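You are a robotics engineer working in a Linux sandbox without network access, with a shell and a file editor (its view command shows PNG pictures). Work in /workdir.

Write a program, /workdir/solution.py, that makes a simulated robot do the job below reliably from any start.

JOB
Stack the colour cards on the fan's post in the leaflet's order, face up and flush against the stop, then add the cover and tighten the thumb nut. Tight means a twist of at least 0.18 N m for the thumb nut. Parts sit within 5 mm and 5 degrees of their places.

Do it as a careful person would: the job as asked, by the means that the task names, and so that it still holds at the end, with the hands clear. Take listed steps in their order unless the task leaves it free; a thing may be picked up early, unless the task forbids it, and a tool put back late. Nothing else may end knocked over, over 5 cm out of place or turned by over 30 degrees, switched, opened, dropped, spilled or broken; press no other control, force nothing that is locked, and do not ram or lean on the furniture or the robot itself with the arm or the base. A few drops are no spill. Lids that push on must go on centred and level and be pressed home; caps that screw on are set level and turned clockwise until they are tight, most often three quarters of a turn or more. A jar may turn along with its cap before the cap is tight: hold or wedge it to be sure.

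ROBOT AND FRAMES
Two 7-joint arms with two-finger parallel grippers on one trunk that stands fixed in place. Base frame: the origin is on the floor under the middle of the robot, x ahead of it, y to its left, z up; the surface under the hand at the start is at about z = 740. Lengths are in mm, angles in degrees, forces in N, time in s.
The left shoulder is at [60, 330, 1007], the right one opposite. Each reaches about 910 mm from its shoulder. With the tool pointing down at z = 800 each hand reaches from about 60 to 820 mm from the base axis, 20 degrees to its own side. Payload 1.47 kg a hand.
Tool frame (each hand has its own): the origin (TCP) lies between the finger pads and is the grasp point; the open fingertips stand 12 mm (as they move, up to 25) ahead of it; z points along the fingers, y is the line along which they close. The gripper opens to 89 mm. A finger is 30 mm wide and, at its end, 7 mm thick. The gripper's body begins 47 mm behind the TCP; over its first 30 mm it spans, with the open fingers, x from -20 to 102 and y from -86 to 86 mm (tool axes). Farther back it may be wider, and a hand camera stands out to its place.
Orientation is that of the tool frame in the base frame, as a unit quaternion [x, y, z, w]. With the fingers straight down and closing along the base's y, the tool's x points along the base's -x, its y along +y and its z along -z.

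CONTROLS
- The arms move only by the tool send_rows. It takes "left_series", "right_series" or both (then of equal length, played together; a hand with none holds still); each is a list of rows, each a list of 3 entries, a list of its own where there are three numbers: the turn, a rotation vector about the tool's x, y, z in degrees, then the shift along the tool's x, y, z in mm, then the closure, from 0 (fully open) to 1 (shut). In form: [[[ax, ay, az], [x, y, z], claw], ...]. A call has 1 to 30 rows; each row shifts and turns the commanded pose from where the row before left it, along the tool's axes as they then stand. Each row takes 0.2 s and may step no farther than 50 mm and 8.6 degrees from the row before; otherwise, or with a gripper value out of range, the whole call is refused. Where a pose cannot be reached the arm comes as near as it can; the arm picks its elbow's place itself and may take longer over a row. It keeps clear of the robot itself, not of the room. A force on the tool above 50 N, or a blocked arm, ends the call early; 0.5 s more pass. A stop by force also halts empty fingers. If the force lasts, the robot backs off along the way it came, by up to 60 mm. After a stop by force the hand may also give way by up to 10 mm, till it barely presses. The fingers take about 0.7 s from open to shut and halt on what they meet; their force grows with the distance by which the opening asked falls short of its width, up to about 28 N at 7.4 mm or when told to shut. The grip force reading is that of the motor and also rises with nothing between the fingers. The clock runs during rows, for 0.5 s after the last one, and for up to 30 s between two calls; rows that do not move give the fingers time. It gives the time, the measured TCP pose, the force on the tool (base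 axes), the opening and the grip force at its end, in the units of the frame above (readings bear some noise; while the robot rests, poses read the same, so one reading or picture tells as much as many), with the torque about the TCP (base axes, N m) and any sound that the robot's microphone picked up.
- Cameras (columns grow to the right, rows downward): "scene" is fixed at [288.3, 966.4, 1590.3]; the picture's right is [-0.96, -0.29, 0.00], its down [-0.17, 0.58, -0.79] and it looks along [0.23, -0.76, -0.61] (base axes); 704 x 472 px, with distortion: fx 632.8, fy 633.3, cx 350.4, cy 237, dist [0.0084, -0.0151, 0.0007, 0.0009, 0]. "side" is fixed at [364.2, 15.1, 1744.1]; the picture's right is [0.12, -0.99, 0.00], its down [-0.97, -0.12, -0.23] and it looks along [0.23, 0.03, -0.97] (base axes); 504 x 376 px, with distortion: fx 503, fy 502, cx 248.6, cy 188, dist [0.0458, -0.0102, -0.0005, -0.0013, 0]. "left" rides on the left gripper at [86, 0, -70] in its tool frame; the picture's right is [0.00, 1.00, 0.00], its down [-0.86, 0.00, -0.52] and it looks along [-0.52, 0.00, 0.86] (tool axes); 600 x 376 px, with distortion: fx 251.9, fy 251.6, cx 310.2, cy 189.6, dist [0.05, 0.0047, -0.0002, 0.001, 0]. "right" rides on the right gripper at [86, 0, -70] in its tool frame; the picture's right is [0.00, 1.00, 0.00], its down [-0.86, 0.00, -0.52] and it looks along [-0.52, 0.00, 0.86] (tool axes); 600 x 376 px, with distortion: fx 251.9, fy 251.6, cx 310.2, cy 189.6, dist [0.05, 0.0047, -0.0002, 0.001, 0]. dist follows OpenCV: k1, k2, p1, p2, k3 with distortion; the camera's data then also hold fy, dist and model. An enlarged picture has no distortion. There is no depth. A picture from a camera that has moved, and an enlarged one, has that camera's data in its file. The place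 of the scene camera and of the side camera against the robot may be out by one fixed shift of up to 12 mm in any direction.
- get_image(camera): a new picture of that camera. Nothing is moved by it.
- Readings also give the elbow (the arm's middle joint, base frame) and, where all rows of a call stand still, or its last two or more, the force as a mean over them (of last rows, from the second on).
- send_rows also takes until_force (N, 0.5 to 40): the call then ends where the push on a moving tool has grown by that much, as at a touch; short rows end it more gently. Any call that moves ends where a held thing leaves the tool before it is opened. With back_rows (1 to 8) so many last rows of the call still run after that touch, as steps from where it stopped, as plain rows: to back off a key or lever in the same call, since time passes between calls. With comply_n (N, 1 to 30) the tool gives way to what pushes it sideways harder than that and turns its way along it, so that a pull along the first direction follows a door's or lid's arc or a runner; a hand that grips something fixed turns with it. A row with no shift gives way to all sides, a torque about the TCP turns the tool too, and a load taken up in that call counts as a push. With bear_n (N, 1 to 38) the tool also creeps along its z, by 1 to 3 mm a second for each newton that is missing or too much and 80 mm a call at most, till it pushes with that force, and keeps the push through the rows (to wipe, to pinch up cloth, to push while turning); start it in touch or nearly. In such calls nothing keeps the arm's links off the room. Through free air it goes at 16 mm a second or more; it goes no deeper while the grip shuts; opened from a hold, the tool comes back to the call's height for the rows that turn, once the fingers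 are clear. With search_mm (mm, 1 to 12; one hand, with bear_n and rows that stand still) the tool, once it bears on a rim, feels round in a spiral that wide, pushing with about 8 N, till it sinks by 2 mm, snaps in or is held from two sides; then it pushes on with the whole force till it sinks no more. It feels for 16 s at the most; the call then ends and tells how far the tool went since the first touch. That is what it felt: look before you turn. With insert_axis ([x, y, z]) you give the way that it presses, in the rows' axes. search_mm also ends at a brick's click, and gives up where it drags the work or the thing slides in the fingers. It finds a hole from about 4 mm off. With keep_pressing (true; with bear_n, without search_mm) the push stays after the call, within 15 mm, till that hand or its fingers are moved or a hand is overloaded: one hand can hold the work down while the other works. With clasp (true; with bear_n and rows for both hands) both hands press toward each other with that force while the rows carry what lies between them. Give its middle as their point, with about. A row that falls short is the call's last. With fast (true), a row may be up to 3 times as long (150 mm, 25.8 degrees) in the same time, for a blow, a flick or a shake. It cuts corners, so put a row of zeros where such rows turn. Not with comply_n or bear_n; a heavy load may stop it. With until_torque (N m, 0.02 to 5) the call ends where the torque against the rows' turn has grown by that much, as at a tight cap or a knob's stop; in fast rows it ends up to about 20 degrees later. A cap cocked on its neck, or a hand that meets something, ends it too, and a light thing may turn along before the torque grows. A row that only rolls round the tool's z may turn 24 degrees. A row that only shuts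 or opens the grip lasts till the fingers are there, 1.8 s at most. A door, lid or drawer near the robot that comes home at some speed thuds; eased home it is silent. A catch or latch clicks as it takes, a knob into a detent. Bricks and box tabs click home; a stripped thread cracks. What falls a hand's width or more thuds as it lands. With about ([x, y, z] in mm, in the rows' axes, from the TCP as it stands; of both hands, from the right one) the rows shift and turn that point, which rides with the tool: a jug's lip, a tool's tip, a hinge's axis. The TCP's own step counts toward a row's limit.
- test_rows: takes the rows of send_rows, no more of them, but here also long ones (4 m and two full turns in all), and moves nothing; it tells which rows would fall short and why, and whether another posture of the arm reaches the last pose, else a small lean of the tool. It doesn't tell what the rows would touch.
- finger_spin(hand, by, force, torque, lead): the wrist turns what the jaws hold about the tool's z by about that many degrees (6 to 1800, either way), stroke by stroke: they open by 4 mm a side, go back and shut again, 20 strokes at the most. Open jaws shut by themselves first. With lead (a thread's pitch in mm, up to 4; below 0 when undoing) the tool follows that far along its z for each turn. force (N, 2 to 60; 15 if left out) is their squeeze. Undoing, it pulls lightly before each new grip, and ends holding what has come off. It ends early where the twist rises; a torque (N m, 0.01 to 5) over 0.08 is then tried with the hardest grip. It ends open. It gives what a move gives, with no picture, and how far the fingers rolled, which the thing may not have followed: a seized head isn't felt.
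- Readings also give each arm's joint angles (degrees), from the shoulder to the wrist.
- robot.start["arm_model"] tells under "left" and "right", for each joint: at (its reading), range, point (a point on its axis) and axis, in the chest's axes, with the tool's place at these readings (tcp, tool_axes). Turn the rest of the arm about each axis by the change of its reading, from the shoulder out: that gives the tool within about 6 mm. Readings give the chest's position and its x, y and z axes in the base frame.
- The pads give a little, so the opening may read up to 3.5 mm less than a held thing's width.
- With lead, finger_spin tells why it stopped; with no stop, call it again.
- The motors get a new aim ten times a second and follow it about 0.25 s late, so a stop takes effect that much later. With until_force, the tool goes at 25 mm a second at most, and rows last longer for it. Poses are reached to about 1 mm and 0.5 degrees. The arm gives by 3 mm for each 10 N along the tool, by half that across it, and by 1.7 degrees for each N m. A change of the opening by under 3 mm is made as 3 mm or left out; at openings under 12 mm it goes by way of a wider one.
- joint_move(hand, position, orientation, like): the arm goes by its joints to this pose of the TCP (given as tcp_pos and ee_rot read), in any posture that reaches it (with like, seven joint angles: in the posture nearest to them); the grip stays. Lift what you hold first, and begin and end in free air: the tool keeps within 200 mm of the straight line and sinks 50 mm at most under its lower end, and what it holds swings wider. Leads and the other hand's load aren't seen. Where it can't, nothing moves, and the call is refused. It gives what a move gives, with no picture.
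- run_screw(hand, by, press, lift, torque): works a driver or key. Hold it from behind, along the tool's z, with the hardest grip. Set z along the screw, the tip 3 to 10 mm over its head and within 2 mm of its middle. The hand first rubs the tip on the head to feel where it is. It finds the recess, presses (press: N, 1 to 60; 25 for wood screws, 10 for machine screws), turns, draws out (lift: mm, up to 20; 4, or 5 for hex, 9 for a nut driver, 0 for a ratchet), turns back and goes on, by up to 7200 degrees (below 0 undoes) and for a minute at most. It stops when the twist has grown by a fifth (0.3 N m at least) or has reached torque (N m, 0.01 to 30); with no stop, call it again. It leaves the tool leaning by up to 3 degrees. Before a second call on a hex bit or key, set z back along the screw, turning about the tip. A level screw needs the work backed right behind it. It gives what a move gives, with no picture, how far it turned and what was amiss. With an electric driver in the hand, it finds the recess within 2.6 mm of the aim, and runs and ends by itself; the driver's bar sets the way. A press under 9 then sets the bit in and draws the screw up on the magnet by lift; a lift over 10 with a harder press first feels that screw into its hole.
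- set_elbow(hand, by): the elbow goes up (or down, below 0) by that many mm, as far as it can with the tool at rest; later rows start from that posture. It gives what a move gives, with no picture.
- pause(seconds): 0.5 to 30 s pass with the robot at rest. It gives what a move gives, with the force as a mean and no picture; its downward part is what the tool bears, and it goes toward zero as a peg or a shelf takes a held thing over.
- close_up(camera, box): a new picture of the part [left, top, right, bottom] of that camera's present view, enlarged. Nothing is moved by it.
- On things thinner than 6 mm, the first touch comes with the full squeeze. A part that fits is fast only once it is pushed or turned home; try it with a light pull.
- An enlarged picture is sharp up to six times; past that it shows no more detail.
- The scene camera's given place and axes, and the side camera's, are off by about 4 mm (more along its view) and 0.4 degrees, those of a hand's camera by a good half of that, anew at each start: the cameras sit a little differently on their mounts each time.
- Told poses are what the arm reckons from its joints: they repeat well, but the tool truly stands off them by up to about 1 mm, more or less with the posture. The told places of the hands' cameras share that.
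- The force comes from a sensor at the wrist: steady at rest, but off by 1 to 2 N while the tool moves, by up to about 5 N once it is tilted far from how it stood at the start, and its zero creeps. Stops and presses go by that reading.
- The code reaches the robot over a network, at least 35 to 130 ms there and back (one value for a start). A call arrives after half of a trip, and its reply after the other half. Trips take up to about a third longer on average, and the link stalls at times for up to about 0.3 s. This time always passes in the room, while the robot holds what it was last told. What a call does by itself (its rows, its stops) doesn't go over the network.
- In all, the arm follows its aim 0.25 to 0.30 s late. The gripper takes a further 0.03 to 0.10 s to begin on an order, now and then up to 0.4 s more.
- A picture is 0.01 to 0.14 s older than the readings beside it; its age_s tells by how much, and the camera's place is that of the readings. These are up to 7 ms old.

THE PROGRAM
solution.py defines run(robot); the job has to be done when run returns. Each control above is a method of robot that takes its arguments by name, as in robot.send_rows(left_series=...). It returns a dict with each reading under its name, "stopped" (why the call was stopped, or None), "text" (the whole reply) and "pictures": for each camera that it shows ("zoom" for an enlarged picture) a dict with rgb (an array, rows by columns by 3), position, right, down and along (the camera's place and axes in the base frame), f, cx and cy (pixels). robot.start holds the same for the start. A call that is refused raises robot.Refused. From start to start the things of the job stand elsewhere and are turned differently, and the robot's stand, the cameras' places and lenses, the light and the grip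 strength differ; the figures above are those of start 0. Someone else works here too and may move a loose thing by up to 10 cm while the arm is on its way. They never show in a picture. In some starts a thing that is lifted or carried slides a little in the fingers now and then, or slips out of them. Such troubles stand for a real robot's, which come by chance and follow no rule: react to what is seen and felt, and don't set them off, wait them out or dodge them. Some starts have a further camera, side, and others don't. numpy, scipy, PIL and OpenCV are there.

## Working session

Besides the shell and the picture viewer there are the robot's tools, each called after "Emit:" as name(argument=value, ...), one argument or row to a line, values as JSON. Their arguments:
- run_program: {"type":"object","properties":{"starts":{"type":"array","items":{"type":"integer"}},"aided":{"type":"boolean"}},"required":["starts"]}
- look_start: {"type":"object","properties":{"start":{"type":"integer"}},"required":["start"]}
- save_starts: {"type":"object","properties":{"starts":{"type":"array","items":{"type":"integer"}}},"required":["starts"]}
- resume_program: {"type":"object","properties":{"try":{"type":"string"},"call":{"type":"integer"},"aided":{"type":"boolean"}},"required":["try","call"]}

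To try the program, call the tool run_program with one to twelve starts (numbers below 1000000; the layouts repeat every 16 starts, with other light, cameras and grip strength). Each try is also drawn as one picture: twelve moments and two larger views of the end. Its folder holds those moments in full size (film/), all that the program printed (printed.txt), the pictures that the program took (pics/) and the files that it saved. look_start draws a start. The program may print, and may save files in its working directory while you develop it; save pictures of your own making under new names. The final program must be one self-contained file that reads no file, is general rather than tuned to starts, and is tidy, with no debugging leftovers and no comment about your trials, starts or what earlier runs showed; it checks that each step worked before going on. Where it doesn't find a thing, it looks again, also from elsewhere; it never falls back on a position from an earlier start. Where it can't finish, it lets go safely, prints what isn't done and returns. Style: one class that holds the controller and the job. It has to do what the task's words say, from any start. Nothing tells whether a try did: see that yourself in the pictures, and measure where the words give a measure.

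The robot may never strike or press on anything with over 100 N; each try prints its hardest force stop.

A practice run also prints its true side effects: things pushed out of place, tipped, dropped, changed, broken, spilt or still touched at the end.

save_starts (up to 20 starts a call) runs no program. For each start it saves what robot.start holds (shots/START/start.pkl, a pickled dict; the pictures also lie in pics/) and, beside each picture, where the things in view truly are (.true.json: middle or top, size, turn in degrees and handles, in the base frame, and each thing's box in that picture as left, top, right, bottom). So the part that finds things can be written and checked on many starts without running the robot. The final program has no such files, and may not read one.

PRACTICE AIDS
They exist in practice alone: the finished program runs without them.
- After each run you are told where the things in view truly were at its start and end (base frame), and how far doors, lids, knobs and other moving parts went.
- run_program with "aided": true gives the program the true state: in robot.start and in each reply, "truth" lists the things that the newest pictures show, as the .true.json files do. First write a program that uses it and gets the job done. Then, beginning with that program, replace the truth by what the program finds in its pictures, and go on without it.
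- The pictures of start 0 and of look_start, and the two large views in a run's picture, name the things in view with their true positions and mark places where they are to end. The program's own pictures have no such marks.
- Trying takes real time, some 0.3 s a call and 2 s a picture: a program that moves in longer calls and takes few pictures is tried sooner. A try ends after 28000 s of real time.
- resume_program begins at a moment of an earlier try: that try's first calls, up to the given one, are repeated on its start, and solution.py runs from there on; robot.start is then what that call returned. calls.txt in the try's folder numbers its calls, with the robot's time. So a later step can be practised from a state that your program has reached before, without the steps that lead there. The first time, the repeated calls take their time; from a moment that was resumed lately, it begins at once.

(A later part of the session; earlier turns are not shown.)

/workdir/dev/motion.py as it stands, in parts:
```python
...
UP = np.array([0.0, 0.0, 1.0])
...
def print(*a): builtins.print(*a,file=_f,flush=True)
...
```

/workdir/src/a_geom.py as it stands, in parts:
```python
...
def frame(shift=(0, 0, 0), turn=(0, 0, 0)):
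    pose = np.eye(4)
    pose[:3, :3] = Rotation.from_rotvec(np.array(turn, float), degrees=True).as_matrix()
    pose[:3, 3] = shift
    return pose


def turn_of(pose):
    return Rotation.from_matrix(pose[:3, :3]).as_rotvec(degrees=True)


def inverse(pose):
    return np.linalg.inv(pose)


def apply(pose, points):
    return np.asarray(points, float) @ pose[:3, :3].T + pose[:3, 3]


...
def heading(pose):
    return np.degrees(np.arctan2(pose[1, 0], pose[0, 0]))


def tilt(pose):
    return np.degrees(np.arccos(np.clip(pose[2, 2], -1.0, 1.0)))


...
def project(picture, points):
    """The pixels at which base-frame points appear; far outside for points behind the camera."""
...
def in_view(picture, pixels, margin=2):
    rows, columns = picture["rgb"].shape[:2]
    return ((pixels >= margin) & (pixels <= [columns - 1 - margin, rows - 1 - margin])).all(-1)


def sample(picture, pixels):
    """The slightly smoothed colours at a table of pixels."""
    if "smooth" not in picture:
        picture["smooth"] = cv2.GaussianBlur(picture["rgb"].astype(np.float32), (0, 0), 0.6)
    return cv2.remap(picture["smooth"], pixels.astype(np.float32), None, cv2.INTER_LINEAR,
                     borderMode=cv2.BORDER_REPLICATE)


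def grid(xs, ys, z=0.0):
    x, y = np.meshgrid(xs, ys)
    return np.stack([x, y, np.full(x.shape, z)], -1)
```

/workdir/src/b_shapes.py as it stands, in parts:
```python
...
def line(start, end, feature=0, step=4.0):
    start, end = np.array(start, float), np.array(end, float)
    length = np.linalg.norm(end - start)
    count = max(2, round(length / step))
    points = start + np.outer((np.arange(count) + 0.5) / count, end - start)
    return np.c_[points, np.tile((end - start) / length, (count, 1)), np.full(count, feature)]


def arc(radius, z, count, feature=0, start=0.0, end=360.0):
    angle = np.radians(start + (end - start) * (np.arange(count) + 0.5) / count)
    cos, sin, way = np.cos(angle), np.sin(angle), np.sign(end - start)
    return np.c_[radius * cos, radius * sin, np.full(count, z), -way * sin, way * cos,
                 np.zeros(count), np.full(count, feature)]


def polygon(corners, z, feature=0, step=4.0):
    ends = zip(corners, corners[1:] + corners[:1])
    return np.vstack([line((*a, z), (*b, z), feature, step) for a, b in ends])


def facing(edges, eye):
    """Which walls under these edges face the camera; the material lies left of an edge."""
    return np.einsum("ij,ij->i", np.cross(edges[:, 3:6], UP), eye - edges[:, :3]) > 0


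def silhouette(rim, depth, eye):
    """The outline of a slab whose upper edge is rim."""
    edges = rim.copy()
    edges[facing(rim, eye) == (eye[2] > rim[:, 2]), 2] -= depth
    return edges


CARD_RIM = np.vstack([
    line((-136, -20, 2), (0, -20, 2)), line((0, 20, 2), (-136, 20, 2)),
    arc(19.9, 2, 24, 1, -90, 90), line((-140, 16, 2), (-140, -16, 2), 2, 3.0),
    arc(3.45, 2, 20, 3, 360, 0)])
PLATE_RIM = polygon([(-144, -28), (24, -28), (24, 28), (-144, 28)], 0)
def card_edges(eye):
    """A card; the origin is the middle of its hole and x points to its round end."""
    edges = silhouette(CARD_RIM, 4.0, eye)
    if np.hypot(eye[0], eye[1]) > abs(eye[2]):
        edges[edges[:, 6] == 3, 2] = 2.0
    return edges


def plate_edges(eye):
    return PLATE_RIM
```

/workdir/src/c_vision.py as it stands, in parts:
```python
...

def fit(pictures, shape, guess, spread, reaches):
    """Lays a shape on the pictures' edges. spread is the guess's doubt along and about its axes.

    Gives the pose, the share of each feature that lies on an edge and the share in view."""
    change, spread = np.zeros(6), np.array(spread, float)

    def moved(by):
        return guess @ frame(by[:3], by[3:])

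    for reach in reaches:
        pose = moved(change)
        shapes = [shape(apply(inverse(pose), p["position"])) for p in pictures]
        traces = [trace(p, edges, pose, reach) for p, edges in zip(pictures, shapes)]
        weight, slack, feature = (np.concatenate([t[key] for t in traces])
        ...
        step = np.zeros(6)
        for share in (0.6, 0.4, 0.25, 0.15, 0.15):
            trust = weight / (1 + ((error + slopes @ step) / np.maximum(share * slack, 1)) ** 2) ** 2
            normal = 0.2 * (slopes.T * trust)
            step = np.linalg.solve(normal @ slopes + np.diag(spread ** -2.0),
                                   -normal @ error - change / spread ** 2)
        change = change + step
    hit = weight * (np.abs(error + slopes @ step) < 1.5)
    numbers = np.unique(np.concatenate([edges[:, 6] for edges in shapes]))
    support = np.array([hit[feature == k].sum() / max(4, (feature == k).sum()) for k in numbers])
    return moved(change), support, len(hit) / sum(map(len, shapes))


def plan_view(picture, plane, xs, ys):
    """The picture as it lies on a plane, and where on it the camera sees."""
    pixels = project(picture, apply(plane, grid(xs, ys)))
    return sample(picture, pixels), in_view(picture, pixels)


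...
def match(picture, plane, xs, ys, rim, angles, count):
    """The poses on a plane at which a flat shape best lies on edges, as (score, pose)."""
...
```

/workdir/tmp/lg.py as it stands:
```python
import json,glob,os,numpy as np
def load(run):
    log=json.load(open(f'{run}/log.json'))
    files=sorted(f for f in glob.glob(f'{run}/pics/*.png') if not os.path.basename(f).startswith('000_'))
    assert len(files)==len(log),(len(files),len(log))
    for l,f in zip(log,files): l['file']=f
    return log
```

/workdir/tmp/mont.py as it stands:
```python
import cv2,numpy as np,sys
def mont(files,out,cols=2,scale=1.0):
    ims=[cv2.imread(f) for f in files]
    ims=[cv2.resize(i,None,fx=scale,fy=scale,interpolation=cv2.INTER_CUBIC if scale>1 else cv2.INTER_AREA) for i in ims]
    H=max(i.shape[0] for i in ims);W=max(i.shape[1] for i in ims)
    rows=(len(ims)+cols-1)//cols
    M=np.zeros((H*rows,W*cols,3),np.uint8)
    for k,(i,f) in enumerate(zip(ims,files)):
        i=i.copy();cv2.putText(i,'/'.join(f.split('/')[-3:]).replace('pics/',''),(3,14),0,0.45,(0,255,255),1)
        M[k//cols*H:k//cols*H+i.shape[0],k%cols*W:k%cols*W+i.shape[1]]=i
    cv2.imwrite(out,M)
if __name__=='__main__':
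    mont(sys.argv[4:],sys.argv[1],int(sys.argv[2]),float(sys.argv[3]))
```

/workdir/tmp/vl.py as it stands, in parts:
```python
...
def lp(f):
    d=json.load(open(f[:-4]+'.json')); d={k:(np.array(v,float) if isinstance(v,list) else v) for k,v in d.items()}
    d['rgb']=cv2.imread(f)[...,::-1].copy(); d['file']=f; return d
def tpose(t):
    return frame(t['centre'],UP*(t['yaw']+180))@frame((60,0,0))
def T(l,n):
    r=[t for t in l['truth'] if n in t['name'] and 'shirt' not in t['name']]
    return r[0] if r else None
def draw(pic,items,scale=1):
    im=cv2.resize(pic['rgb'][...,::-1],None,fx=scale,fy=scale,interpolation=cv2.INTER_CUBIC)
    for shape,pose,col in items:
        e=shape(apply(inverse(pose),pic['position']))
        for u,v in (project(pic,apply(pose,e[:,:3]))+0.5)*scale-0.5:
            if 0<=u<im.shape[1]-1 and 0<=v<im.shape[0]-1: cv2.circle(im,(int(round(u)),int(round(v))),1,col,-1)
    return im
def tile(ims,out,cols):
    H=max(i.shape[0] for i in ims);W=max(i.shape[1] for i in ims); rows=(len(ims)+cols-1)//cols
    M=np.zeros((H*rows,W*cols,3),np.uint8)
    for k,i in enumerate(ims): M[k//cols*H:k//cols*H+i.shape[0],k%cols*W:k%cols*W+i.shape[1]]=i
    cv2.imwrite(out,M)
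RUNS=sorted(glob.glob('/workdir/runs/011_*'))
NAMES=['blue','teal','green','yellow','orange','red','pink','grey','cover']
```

```bash
cd /workdir && cat > tmp/t2.py <<'E'
from vl import *
rng=np.random.default_rng(0)
for run in RUNS:
    L=load(run); k=-1; res={}
    for l in L:
        if l['tag']=='hover':
            P=np.array(l['tcp']); name=min(NAMES,key=lambda n: 1e9 if T(l,n) is None else np.linalg.norm(np.array(T(l,n)['centre'])[:2]-P[:2]))
        if l['tag'] in('hover','near','lift','post','placed') and not l['zoom']:
            t=T(l,name)
            if t is None: continue
            p=lp(l['file']); G=tpose(t)
            g=G@frame(rng.normal(0,1.5,3),rng.normal(0,0.7,3)*[0,0,1])
            sp=(4,4,5,0.3,0.3,3) if l['tag'] in('hover','near','placed') else (4,4,5,3,3,3)
            P,sup,vis=fit([p],card_edges,g,sp,(5,3,1.5,1))
            d=inverse(G)@P
            res.setdefault((l['cam'],l['tag']),[]).append([*d[:3,3],*turn_of(d),*sup])
    if run in RUNS[:3]:
      for k,v in sorted(res.items()):
        v=np.array(v); print(run[-2:],'%-6s%-7s'%k,len(v),np.median(v[:,:6],0),v[:,:6].std(0),v[:,6:].min(0))
E
python tmp/t2.py
```

```text
16 left  hover   5 [ 1.42 -1.6   4.47 -0.   -0.05 -0.16] [0.13 0.16 0.23 0.   0.03 0.02] [1.  1.  0.  0.8]
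16 left  lift    5 [ 1.48 -1.32  3.3  -0.17 -0.21 -0.1 ] [0.34 0.4  0.55 0.35 0.42 0.18] [0.59 0.58 0.56 0.75]
16 left  near    5 [ 1.26 -1.47  3.16 -0.   -0.13 -0.15] [0.76 2.39 0.63 0.01 0.07 1.24] [0.13 0.07 1.   0.05]
16 left  placed  5 [ 1.12 -1.77  4.45 -0.   -0.02 -0.22] [0.32 0.3  0.68 0.   0.09 0.23] [0.94 0.67 0.   0.4 ]
16 left  post    5 [ 0.99 -1.8   3.54 -0.13  0.03 -0.1 ] [1.01 2.54 1.72 0.54 0.48 1.2 ] [0.14 0.1  1.   0.17]
16 right hover   4 [-2.11  0.5  -5.25  0.   -0.06 -0.17] [0.22 0.08 0.04 0.   0.01 0.02] [1.   0.83 1.   0.65]
16 right lift    4 [-1.97  0.45 -5.54  0.    3.47 -0.64] [0.17 0.21 0.46 0.23 1.38 0.64] [0.43 0.62 1.   0.85]
16 right near    4 [-1.92  0.73 -5.48  0.    0.01 -0.18] [0.09 0.07 0.03 0.01 0.02 0.01] [1.   0.67 1.   0.85]
16 right placed  4 [-2.29  0.52 -5.37 -0.   -0.06 -0.  ] [0.29 0.36 0.35 0.   0.04 0.17] [0.93 0.71 1.   0.6 ]
16 right post    4 [-2.15  0.73 -5.78 -0.51  1.75 -0.45] [0.34 0.33 0.32 0.22 1.13 0.17] [0.47 0.62 0.82 0.9 ]
17 left  hover   4 [-1.18  0.56 -4.95 -0.   -0.14 -0.42] [0.22 0.14 0.34 0.   0.04 0.01] [1.   1.   0.   0.75]
17 left  lift    4 [-1.46  1.09 -5.19 -0.09  0.78 -0.41] [0.24 0.47 0.31 0.28 1.72 0.54] [0.5  0.62 0.   0.8 ]
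17 left  near    4 [-1.29  0.59 -5.32 -0.   -0.13 -0.41] [0.15 0.06 0.03 0.   0.03 0.01] [0.99 0.62 1.   0.6 ]
17 left  placed  4 [-1.23  0.68 -4.7   0.   -0.16 -0.29] [0.25 0.43 0.17 0.   0.02 0.29] [0.96 0.79 0.64 0.6 ]
17 left  post    4 [-1.28  0.48 -4.91 -0.04 -0.19 -0.52] [0.36 0.26 1.03 0.2  2.1  0.42] [0.45 0.67 0.82 0.6 ]
17 right hover   5 [ 3.74  0.05  1.95  0.   -0.05 -0.38] [0.11 0.05 0.29 0.   0.02 0.01] [1.   0.83 1.   0.7 ]
17 right lift    5 [ 3.61  0.34  2.07 -0.09 -0.07 -0.36] [0.36 0.37 1.04 0.18 1.64 0.11] [0.45 0.62 1.   0.6 ]
17 right near    5 [ 3.76  0.09  1.79  0.   -0.01 -0.37] [0.03 0.07 0.11 0.01 0.01 0.02] [1.   0.71 0.91 0.6 ]
17 right placed  5 [ 3.39 -0.    1.98  0.   -0.02 -0.36] [0.24 0.29 0.39 0.01 0.03 0.28] [0.94 1.   1.   0.55]
17 right post    5 [ 3.48 -0.02  1.99 -0.15 -0.04 -0.32] [2.8  0.33 0.8  0.46 0.86 0.49] [0.47 0.04 1.   0.1 ]
20 left  hover   4 [ 1.84 -0.75 -2.36 -0.   -0.16  0.24] [0.17 0.09 0.11 0.   0.02 0.02] [1.   1.   0.91 0.7 ]
20 left  lift    4 [ 1.25 -0.32 -2.19 -0.04 -0.35  0.27] [0.17 0.33 0.34 0.25 0.09 0.04] [0.81 0.67 1.   0.75]
20 left  near    4 [ 1.75 -0.48 -2.67 -0.   -0.2   0.22] [0.39 0.27 0.41 0.   0.01 0.02] [0.99 0.67 1.   0.7 ]
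20 left  placed  4 [ 1.96 -0.94 -2.2   0.   -0.16  0.45] [0.43 0.46 0.63 0.   0.03 0.26] [0.9  0.62 1.   0.54]
20 left  post    4 [ 1.21 -0.69 -2.17 -0.15 -0.35  0.23] [0.26 0.32 0.38 0.21 0.26 0.14] [0.78 0.67 1.   0.75]
20 right hover   5 [-1.73  1.33  0.42  0.   -0.11 -0.13] [0.32 0.59 0.48 0.   0.04 0.04] [0.99 0.79 1.   0.7 ]
20 right lift    5 [-1.94  1.26  0.56  0.01 -0.18 -0.1 ] [0.13 0.3  0.09 0.18 0.82 0.15] [0.51 0.54 0.   0.75]
20 right near    5 [-1.38  1.31  0.68  0.   -0.09 -0.1 ] [0.43 0.24 0.87 0.   0.05 0.01] [0.97 0.58 0.   0.9 ]
20 right placed  5 [-1.93  1.43  0.13  0.   -0.08 -0.16] [0.49 1.52 0.7  0.01 0.04 0.43] [0.36 0.21 1.   0.37]
20 right post    5 [-1.69  1.3   0.92  0.07 -0.25 -0.06] [0.18 0.36 0.52 0.18 0.09 0.14] [0.73 0.58 0.   0.66]
```

```bash
cd /workdir && cat > tmp/t3.py <<'E'
from vl import *
ims=[]
for run,idxs in ((RUNS[0],(0,2,8)),(RUNS[1],(1,7,8))):
    L=load(run); k=-1
    posts=[]
    for l in L:
        if l['tag']=='hover':
            P=np.array(l['tcp']); name=min(NAMES,key=lambda n: 1e9 if T(l,n) is None else np.linalg.norm(np.array(T(l,n)['centre'])[:2]-P[:2]))
        if l['tag']=='post' and not l['zoom']: posts.append((l,name))
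    for i in idxs:
        l,name=posts[i]; p=lp(l['file']); G=tpose(T(l,name))
        P,sup,vis=fit([p],card_edges,G,(4,4,5,3,3,3),(5,3,1.5,1))
        print(name,turn_of(inverse(G)@P),sup)
        ims.append(draw(p,[(card_edges,P,(0,255,0))],1.6)[:,270:720])
tile(ims,'tmp/a.png',3)
E
python tmp/t3.py
```

```text
blue [-0.49  1.79 -0.62] [0.56 0.62 0.82 0.9 ]
green [0.3  0.04 0.1 ] [0.82 0.96 1.   0.95]
cover [-0.17 -0.31 -0.5 ] [0.81 0.67 1.   0.8 ]
teal [ 0.01  0.06 -0.3 ] [0.84 0.71 1.   0.95]
grey [-0.13 -0.22 -0.44] [0.75 0.92 1.   0.9 ]
cover [-0.07 -0.4  -0.33] [0.82 0.83 1.   0.5 ]
```

View /workdir/tmp/a.png

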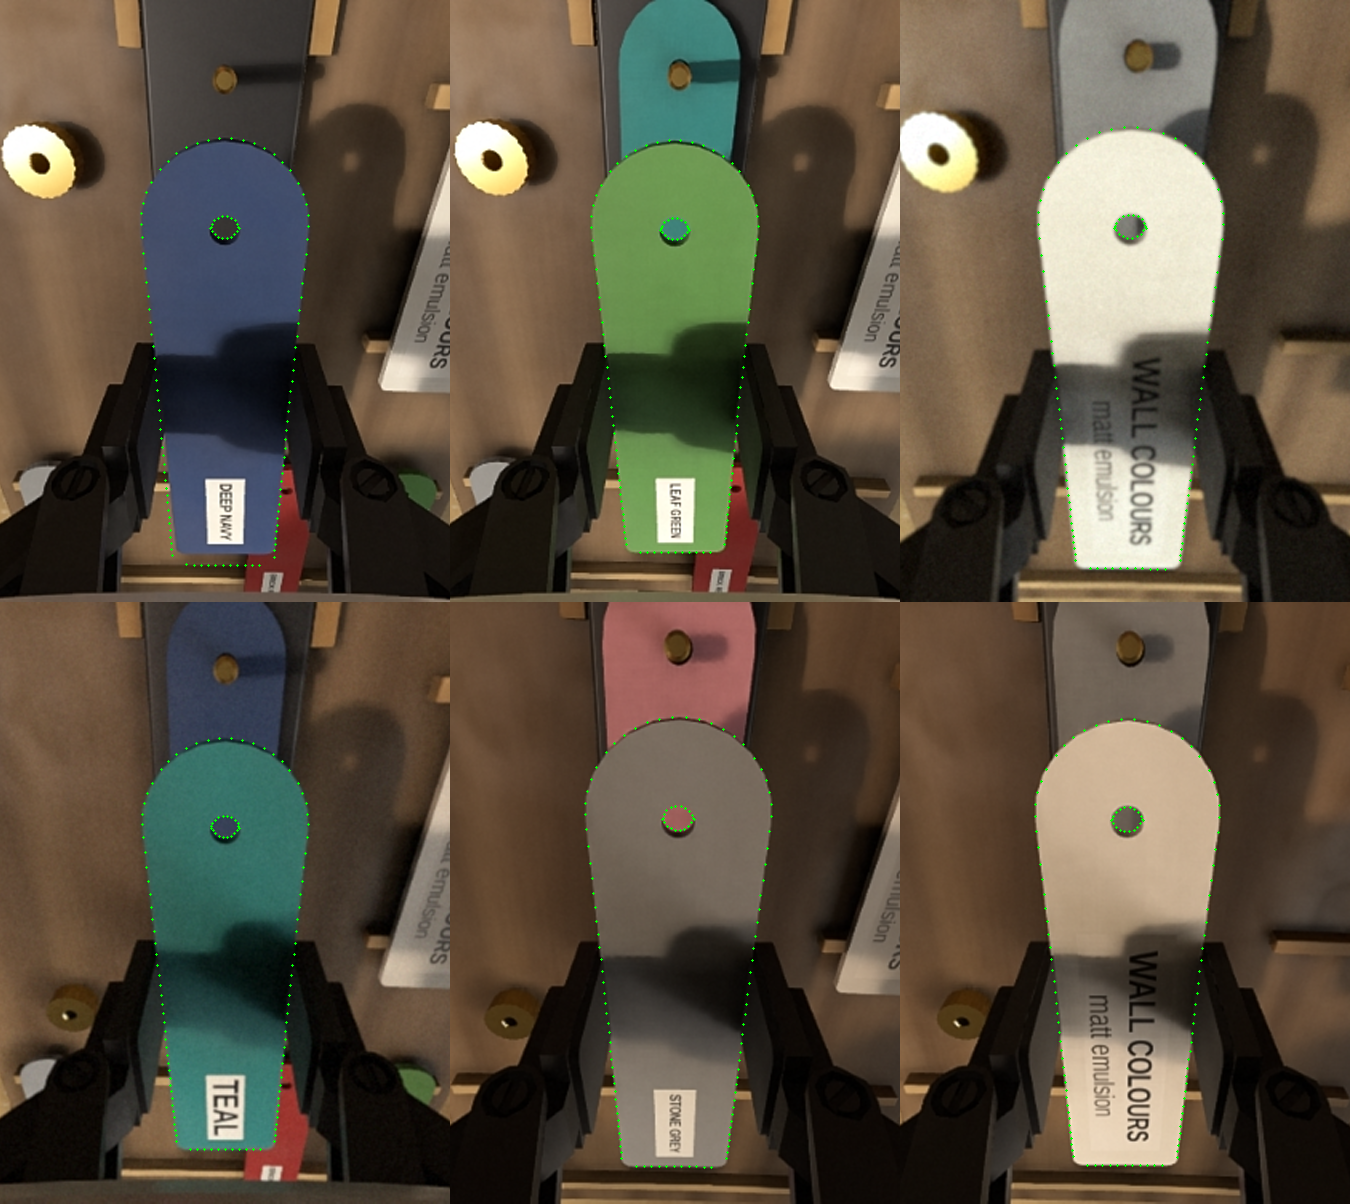

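```bash
cd /workdir && python - <<'E'
import re
s=open('src/b_shapes.py').read()
s=s.replace('''    edges = silhouette(CARD_RIM, 4.0, eye)
    if np.hypot(eye[0], eye[1]) > abs(eye[2]):
        edges[edges[:, 6] == 3, 2] = 2.0
    return edges
''','''    return np.vstack([silhouette(CARD_RIM, 4.0, eye), HOLE_RIM])
''').replace('''line((-140, 16, 2), (-140, -16, 2), 2, 3.0),
    arc(3.45, 2, 20, 3, 360, 0)])''','''line((-140, 16, 2), (-140, -16, 2), 2, 3.0)])
HOLE_RIM = arc(3.45, 2, 24, 3)''')
open('src/b_shapes.py','w').write(s)
s=open('src/c_vision.py').read()
s=s.replace('''def plan_view(''','''def best_fit(pictures, shape, guess, spread, tries=12, reaches=(4, 2.5, 1.5, 1)):
    """The best of several fits begun at scattered poses."""
    scatter = np.random.default_rng(0).normal(size=(tries, 6)) * spread * 0.7
    scatter[0] = 0
    return max((fit(pictures, shape, guess, spread, reaches, start) for start in scatter),
               key=lambda result: result["score"])


def plan_view(''')
s=s.replace('''def fit(pictures, shape, guess, spread, reaches):''','''def fit(pictures, shape, guess, spread, reaches, change=np.zeros(6)):''')
s=s.replace('''    change, spread = np.zeros(6), np.array(spread, float)
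''','''    spread = np.array(spread, float)
''')
s=s.replace('''    return moved(change), support, len(hit) / sum(map(len, shapes))
''','''    share = len(hit) / sum(map(len, shapes))
    score = hit.sum() / max(len(hit), 1) * share ** 0.3 - 0.004 * np.sum((change / spread) ** 2)
    return {"pose": moved(change), "support": support, "in view": share, "score": score}
''')
open('src/c_vision.py','w').write(s)
E
cat > tmp/t4.py <<'E'
from vl import *
SH=polygon([(-210,0),(210,0),(210,297),(-210,297)],0,step=8)
ims=[]
for run in RUNS[:12]:
    L=load(run); l=L[1]; p=lp(l['file']); t=T(l,'leaflet')
    G=frame((*t['centre'][:2],740),UP*t['yaw'])@frame((0,-96,0),(63,0,0))
    r=best_fit([p],lambda e:SH,G,(10,10,10,3,2,2),20,(10,6,3,2))
    P=r['pose']; print(run[-2:],r['support'],r['in view'],P[:3,3],tilt(P),heading(P),t['centre'],t['yaw'])
    im,seen=plan_view(p,P,np.arange(-220,220,.6),np.arange(307,-10,-.6))
    ims.append(np.clip(im[...,::-1]*200/np.percentile(im,90),0,255).astype(np.uint8))
tile([ims[i] for i in (0,2,4,5)],'tmp/a.png',2)
E
python tmp/t4.py
```

```text
16 [0.87] 1.0 [774.27 112.13 744.41] 60.17308094997485 -94.15035610267316 [867.0, 105.0, 873.0] -93.0
17 [0.87] 1.0 [ 747.03 -125.23  746.94] 60.18835057370405 -95.29962421155474 [836.0, -136.0, 873.0] -95.0
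20 [0.83] 1.0 [831.15  34.94 746.43] 60.710556137528506 -92.96710880013995 [927.0, 30.0, 873.0] -93.0
22 [0.84] 1.0 [675.37 -28.28 747.03] 60.126224179044215 -84.53385071912868 [774.0, -19.0, 873.0] -85.0
23 [0.79] 1.0 [852.18 -90.34 744.05] 60.58432654051522 -93.97093988919491 [952.0, -94.0, 873.0] -94.0
24 [0.87] 1.0 [858.69  17.51 742.01] 60.85906977634471 -80.49614798333579 [953.0, 32.0, 873.0] -81.0
25 [0.81] 1.0 [799.76  27.68 742.33] 60.966632301924626 -80.44885662673312 [896.0, 40.0, 873.0] -81.0
26 [0.8] 1.0 [ 743.39 -108.18  744.81] 61.08585124846269 -83.98012640265091 [841.0, -96.0, 873.0] -84.0
27 [0.86] 1.0 [ 771.12 -142.24  741.02] 60.43706295650334 -81.81421307806617 [864.0, -125.0, 873.0] -82.0
28 [0.78] 1.0 [714.04 -42.26 744.6 ] 60.8923320254115 -90.27731069843148 [814.0, -41.0, 873.0] -90.0
29 [0.81] 1.0 [799.89  -4.02 746.57] 61.120496034297716 -94.36512681350717 [894.0, -15.0, 873.0] -95.0
31 [0.8] 1.0 [839.18  35.97 744.61] 60.01986262615152 -98.64313935543686 [934.0, 21.0, 873.0] -97.0
```

View /workdir/tmp/a.png

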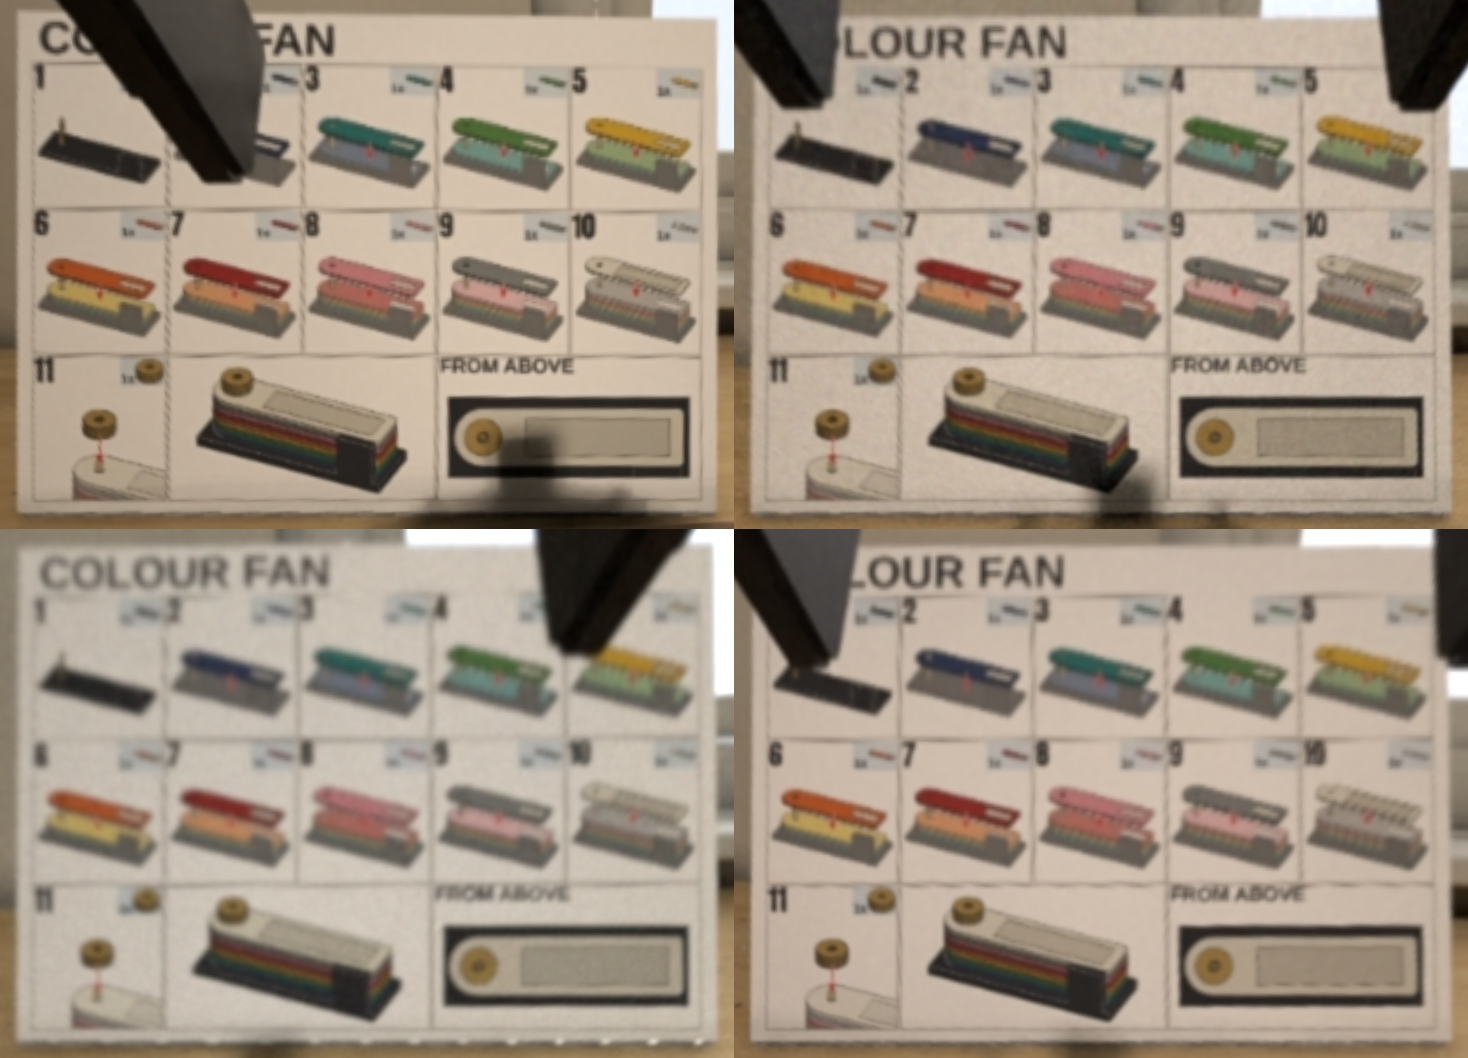

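```bash
cd /workdir && cat >> src/b_shapes.py <<'E'

# The leaflet is an A3 sheet that leans back on the table; its steps fill a grid of five columns.
SHEET_LEAN = 60.0
STEP_LEFT, STEP_WIDTH, STEP_TOPS = -200.0, 80.4, (267.5, 181.5)
SHEET_RIM = np.vstack([
    polygon([(-210, 0), (210, 0), (210, 297), (-210, 297)], 0, 0, 8.0),
    polygon([(47.6, 20.2), (194, 20.2), (194, 69.4), (47.6, 69.4)], 0, 1)])


def sheet_edges(eye):
    return SHEET_RIM

E
cat > src/d_colour.py <<'E'

# Colours, and the leaflet.

def colours_at(picture, pose, points):
    """The colours at points of a thing, or None where the picture doesn't show them all."""
    pixels = project(picture, apply(pose, points))
    clear = in_view(picture, pixels) & (pixels[..., 1] < picture.get("fingers from", np.inf))
    return sample(picture, pixels).reshape(-1, 3) if clear.all() else None


def shade(colours, whites):
    """A colour against a white in the same light: two hue terms and a lesser one for lightness."""
    bright = whites[whites.sum(1) >= np.percentile(whites.sum(1), 70)]
    ratio = np.median(colours, 0) / np.median(bright, 0)
    red, green, blue = ratio / ratio.sum()
    return np.array([(red - green) / 1.41, (red + green - 2 * blue) / 2.45, 0.25 * ratio.mean()])


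def card_shade(picture, pose):
    """A card's colour, taken beside its white label."""
    along = np.arange(-128, -100, 2.0)
    colours = colours_at(picture, pose, grid(along, [-16, -14.5, 14.5, 16], 2))
    whites = colours_at(picture, pose, grid(along, np.arange(-7, 8, 1.0), 2))
    return None if colours is None or whites is None else shade(colours, whites)


def step_shade(picture, sheet, step):
    """The colour of the card that a step of the leaflet adds; steps count from 0."""
    corner = sheet @ frame((STEP_LEFT + STEP_WIDTH * (step % 5), STEP_TOPS[step // 5], 0))
    card = corner @ frame((26, -36.5, 0), UP * -12.5)
    colours = colours_at(picture, card, grid(np.arange(0, 22.0), [-1.5, 0, 1.5]))
    whites = colours_at(picture, corner, grid(np.arange(20, 46, 2.0), np.arange(-24, -14, 2.0)))
    return None if colours is None or whites is None else shade(colours, whites)


def find_sheet(picture, near):
    """Seeks the leaflet behind a point on the table."""
    xs, ys = np.arange(-480, 480, 4.0), np.arange(-20, 320, 4.0)
    found = [match(picture, frame(near + [ahead, 0, 0], UP * (yaw - 90)) @ frame(turn=(SHEET_LEAN, 0, 0)),
                   xs, ys, SHEET_RIM, [0], 1)[0]
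             for ahead in range(60, 420, 18) for yaw in range(-24, 25, 6)]
    found.sort(key=lambda pair: -pair[0])
    return max((best_fit([picture], sheet_edges, guess, (8, 8, 12, 2, 3, 1), 6, (10, 6, 3, 2))
                for _, guess in found[:4]), key=lambda result: result["score"])


def pair_up(wanted, offered):
    """For each wanted colour the offered one, and how much worse the next best pairing is."""
    cost = np.linalg.norm(np.array(wanted)[:, None] - np.array(offered)[None], axis=-1)
    rows, columns = linear_sum_assignment(cost)
    rivals = []
    for row, column in zip(rows, columns):
        barred = cost.copy()
        barred[row, column] = 9.0
        rivals.append(barred[linear_sum_assignment(barred)].sum())
    return columns, min(rivals) - cost[rows, columns].sum()

E
cat > tmp/t5.py <<'E'
from vl import *
out={}
for run in RUNS[:12]:
    L=load(run); l=L[1]; p=lp(l['file']); t=T(l,'leaflet'); p['fingers from']=232
    b=np.array(T(L[0],'back')['centre'],float); b[2]=743
    t0=time.time(); r=find_sheet(p,b); P=r['pose']
    st=[step_shade(p,P,k) for k in range(1,10)]
    print(run[-2:],'%.1fs'%(time.time()-t0),r['support'],'%.2f'%r['score'],P[:3,3],'%.1f %.1f'%(tilt(P),heading(P)),t['yaw'],sum(s is None for s in st))
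    del p['fingers from']; st=[step_shade(p,P,k) for k in range(1,10)]
    cs={n:[] for n in NAMES}
    for l in L[:9]:
        if l['tag'] not in('over','cal'): continue
        p=lp(l['file']); p['fingers from']=232
        for n in NAMES:
            if T(l,n) is None: continue
            r=best_fit([p],card_edges,tpose(T(l,n)),(4,4,5,.3,.3,1),6)
            if r['score']<0.6: continue
            s=card_shade(p,r['pose'])
            if s is not None: cs[n].append(s)
    out[run[-2:]]=(st,cs)
pickle.dump(out,open('tmp/col.pkl','wb'))
for k,n in enumerate(NAMES):
    a=np.array([v[0][k] for v in out.values()]); b=np.array([s for v in out.values() for s in v[1][n]])
    print('%-7s'%n,np.median(a,0),a.std(0),'|',np.median(b,0),b.std(0),len(b))
for k,(st,cs) in out.items():
    if all(cs.values()):
        c,m=pair_up(st,[np.median(cs[n],0) for n in NAMES]); print(k,c,'%.3f'%m)
E
python tmp/t5.py
```

```text
16 1.3s [0.86 1.  ] 0.90 [775.17 111.74 743.91] 60.4 -93.9 -93.0 4
17 1.3s [0.79 1.  ] 0.86 [ 737.67 -127.66  742.99] 61.0 -95.4 -95.0 4
20 1.3s [0.83 1.  ] 0.87 [831.8   35.07 746.06] 60.9 -92.9 -93.0 4
22 1.3s [0.77 1.  ] 0.85 [677.59 -27.43 745.83] 60.9 -84.9 -85.0 4
23 1.3s [0.75 0.69] 0.72 [853.5  -89.14 743.21] 61.1 -94.4 -94.0 4
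24 1.3s [0.86 0.98] 0.89 [859.12  17.94 741.78] 60.9 -80.5 -81.0 4
25 1.3s [0.78 1.  ] 0.85 [800.23  27.73 742.37] 61.0 -80.3 -81.0 4
26 1.4s [0.79 1.  ] 0.87 [ 743.8  -108.26  744.97] 61.1 -83.8 -84.0 4
27 1.4s [0.87 1.  ] 0.90 [ 771.48 -141.97  740.96] 60.5 -81.9 -82.0 4
28 1.3s [0.77 0.91] 0.82 [714.21 -42.18 744.48] 60.9 -90.3 -90.0 9
29 1.4s [0.79 1.  ] 0.86 [800.43  -3.59 746.49] 61.2 -94.4 -95.0 4
31 1.4s [0.76 0.78] 0.76 [840.25  32.42 743.74] 61.0 -97.1 -97.0 4
blue    [-0.01 -0.06  0.1 ] [0.   0.02 0.04] | [-0.04 -0.15  0.09] [0.01 0.02 0.02] 48
teal    [-0.11 -0.05  0.1 ] [0.02 0.01 0.01] | [-0.15 -0.1   0.12] [0.01 0.01 0.01] 53
green   [-0.09  0.09  0.1 ] [0.01 0.01 0.  ] | [-0.09  0.08  0.12] [0.01 0.01 0.02] 24
yellow  [0.06 0.23 0.15] [0.01 0.06 0.06] | [0.05 0.24 0.16] [0.01 0.01 0.01] 60
orange  [0.19 0.22 0.12] [0.01 0.02 0.  ] | [0.17 0.22 0.13] [0.01 0.01 0.02] 35
red     [0.27 0.16 0.09] [0.01 0.01 0.  ] | [0.25 0.15 0.1 ] [0.02 0.01 0.02] 37
pink    [0.09 0.04 0.17] [0. 0. 0.] | [0.08 0.02 0.19] [0.   0.01 0.01] 60
grey    [-0.   -0.    0.13] [0. 0. 0.] | [-0.   -0.01  0.16] [0.01 0.01 0.02] 48
cover   [0.01 0.02 0.18] [0. 0. 0.] | [0.   0.   0.25] [0.   0.   0.01] 12
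16 [8 1 2 3 4 5 6 0 7] 0.020
17 [0 1 2 3 4 5 6 7 8] 0.050
20 [0 1 2 3 4 5 6 7 8] 0.070
22 [0 1 2 3 4 5 6 7 8] 0.013
23 [0 1 2 3 4 5 6 7 8] 0.048
24 [0 1 2 3 4 5 6 7 8] 0.002
25 [0 1 2 3 4 5 6 7 8] 0.071
26 [0 1 2 3 4 5 6 7 8] 0.017
27 [0 1 2 3 4 5 6 7 8] 0.055
28 [0 1 2 3 4 5 6 7 8] 0.004
29 [0 1 2 3 4 5 6 7 8] 0.051
31 [0 1 2 3 4 5 6 7 8] 0.065
```

```bash
cd /workdir && python - <<'E'
s=open('src/d_colour.py').read()
s=s.replace("cost = np.linalg.norm(np.array(wanted)[:, None] - np.array(offered)[None], axis=-1)","cost = ((np.array(wanted)[:, None] - np.array(offered)[None]) ** 2).sum(-1)")
open('src/d_colour.py','w').write(s)
s=open('src/b_shapes.py').read()
s=s.replace('''def plate_edges(eye):
    return PLATE_RIM

''','''def flanks(radius, low, high, eye, feature, step):
    """The two straight edges of an upright cylinder; none when it is seen from above."""
    away = np.hypot(eye[0], eye[1])
    if away < 0.25 * abs(eye[2] - high) or away < 2 * radius:
        return np.zeros((0, 7))
    angles = np.arctan2(eye[1], eye[0]) + np.array([-1, 1]) * np.arccos(radius / away)
    return np.vstack([line((x, y, low), (x, y, high), feature, step)
                      for x, y in radius * np.c_[np.cos(angles), np.sin(angles)]])


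def post_edges(eye):
    """The top of the post; the origin is where it stands on the fan's back."""
    return np.vstack([arc(2.95, POST_HEIGHT - 1.4, 24), flanks(2.95, 38, POST_HEIGHT - 2, eye, 0, 1.0),
                      arc(1.65, POST_HEIGHT, 12, 1)])


def fan_edges(eye):
    post = post_edges(eye)
    post[:, 6] = 1
    return np.vstack([PLATE_RIM, post])


def nut_edges(eye):
    """The thumb nut; the origin is the middle of its knurled head, and the collar is below it."""
    side = 1.0 if eye[2] > 0 else -1.0
    near, far = arc(12.8, 5.5 * side, 40), arc(12.8, -5.5 * side, 40)
    parts = [near, far[facing(far, eye)], flanks(12.8, -5, 5, eye, 0, 2.0)]
    collar = arc(8.0, -8.5, 32, 2)
    if side < 0:
        parts.append(collar)
    else:
        at_head = collar[:, :3] + (eye - collar[:, :3]) * 3.0 / (eye[2] + 8.5)
        parts.append(collar[facing(collar, eye) & (np.hypot(at_head[:, 0], at_head[:, 1]) > 13.2)])
    if abs(eye[2]) > 0.3 * np.linalg.norm(eye):
        parts.append(arc(3.1, 5.5 if side > 0 else -8.5, 20, 1))
    return np.vstack(parts)

''').replace("CARD_RIM = np","POST_HEIGHT = 46.0\nCARD_RIM = np",1)
open('src/b_shapes.py','w').write(s)
s=open('src/c_vision.py').read()
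s=s.replace('''    numbers = np.unique(np.concatenate([edges[:, 6] for edges in shapes]))
    support = np.array([hit[feature == k].sum() / max(4, (feature == k).sum()) for k in numbers])
''','''    support = np.array([hit[feature == k].sum() / max(4, (feature == k).sum()) for k in range(4)])
''')
open('src/c_vision.py','w').write(s)
E
cat > tmp/t6.py <<'E'
from vl import *
ims=[]
for run in RUNS:
    L=load(run); l=L[0]; p=lp(l['file'])
    c=match(p,frame((0,0,761)),np.arange(280,900,2.),np.arange(-480,520,2.),PLATE_RIM,np.arange(0,180,4),5)
    G=tpose(T(l,'back')); G[2,3]=761
    out=[]
    for s,g in c:
      for flip in (0,180):
        gg=g@frame((-60,0,0),UP*flip)@frame((60,0,0))
        r=best_fit([p],fan_edges,gg,(4,4,5,.3,.3,2),6)
        out.append((r['score'],s,r['support'][:2],np.linalg.norm(r['pose'][:3,3]-G[:3,3]),r['pose']))
    print(run[-2:],' '.join('%.2f/%.2f/%.2f,%.2f/%.0f'%(o[0],o[1],*o[2],o[3]) for o in out[:6]))
    o=max(out,key=lambda o:o[0]); u,v=project(p,apply(G,(-60,0,0))).astype(int)
    ims.append(draw(p,[(fan_edges,o[4],(0,255,0))],2)[max(0,2*v-110):2*v+110,2*u-190:2*u+190])
tile(ims,'tmp/a.png',4)
E
python tmp/t6.py
```

```text
16 0.43/0.68/0.62,0.00/256 0.43/0.68/0.62,0.00/161 0.47/0.67/0.63,0.18/232 0.50/0.67/0.70,0.05/266 0.69/0.64/0.65,0.83/7 0.60/0.64/0.87,0.00/120
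17 0.43/0.75/0.54,0.20/259 0.43/0.75/0.60,0.04/165 0.65/0.70/0.63,0.71/4 0.42/0.70/0.61,0.00/121 0.44/0.60/0.62,0.03/260 0.45/0.60/0.62,0.06/369
20 0.45/0.71/0.64,0.00/257 0.45/0.71/0.64,0.01/162 0.64/0.68/0.72,0.46/2 0.59/0.68/0.77,0.20/121 0.57/0.57/0.59,0.54/258 0.38/0.57/0.55,0.00/369
22 0.48/0.72/0.69,0.04/265 0.41/0.72/0.54,0.11/164 0.75/0.72/0.87,0.50/6 0.68/0.72/0.96,0.02/120 0.57/0.57/0.66,0.39/97 0.56/0.57/0.69,0.27/153
23 0.39/0.71/0.56,0.01/256 0.42/0.71/0.60,0.01/164 0.61/0.65/0.74,0.33/4 0.58/0.65/0.79,0.10/122 0.40/0.62/0.56,0.04/261 0.39/0.62/0.56,0.02/373
24 0.79/0.70/0.89,0.58/4 0.62/0.70/0.88,0.01/119 0.42/0.64/0.61,0.00/256 0.42/0.64/0.61,0.00/159 0.36/0.55/0.52,0.00/248 0.35/0.55/0.51,0.00/360
25 0.74/0.70/0.86,0.48/5 0.62/0.70/0.87,0.05/118 0.37/0.69/0.53,0.03/258 0.39/0.69/0.54,0.04/161 0.46/0.60/0.65,0.02/253 0.49/0.60/0.71,0.00/361
26 0.44/0.74/0.62,0.07/264 0.45/0.74/0.63,0.06/168 0.75/0.72/0.84,0.56/4 0.58/0.72/0.84,0.00/120 0.49/0.63/0.63,0.17/100 0.52/0.63/0.63,0.28/157
27 0.62/0.70/0.71,0.44/5 0.51/0.70/0.73,0.00/123 0.42/0.66/0.58,0.05/253 0.39/0.66/0.54,0.06/156 0.45/0.59/0.64,0.04/259 0.46/0.59/0.64,0.07/370
28 0.39/0.72/0.54,0.03/255 0.44/0.72/0.61,0.06/156 0.64/0.71/0.74,0.42/6 0.50/0.71/0.67,0.12/123 0.33/0.58/0.44,0.09/97 0.48/0.58/0.41,0.71/151
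29 0.44/0.72/0.63,0.00/261 0.46/0.72/0.64,0.04/165 0.77/0.68/0.78,0.75/3 0.61/0.68/0.83,0.11/117 0.52/0.59/0.76,0.01/258 0.52/0.59/0.74,0.01/365
31 0.74/0.74/0.88,0.46/4 0.61/0.74/0.88,0.00/122 0.44/0.72/0.63,0.00/255 0.45/0.72/0.63,0.04/160 0.40/0.57/0.58,0.00/256 0.41/0.57/0.59,0.00/367
```

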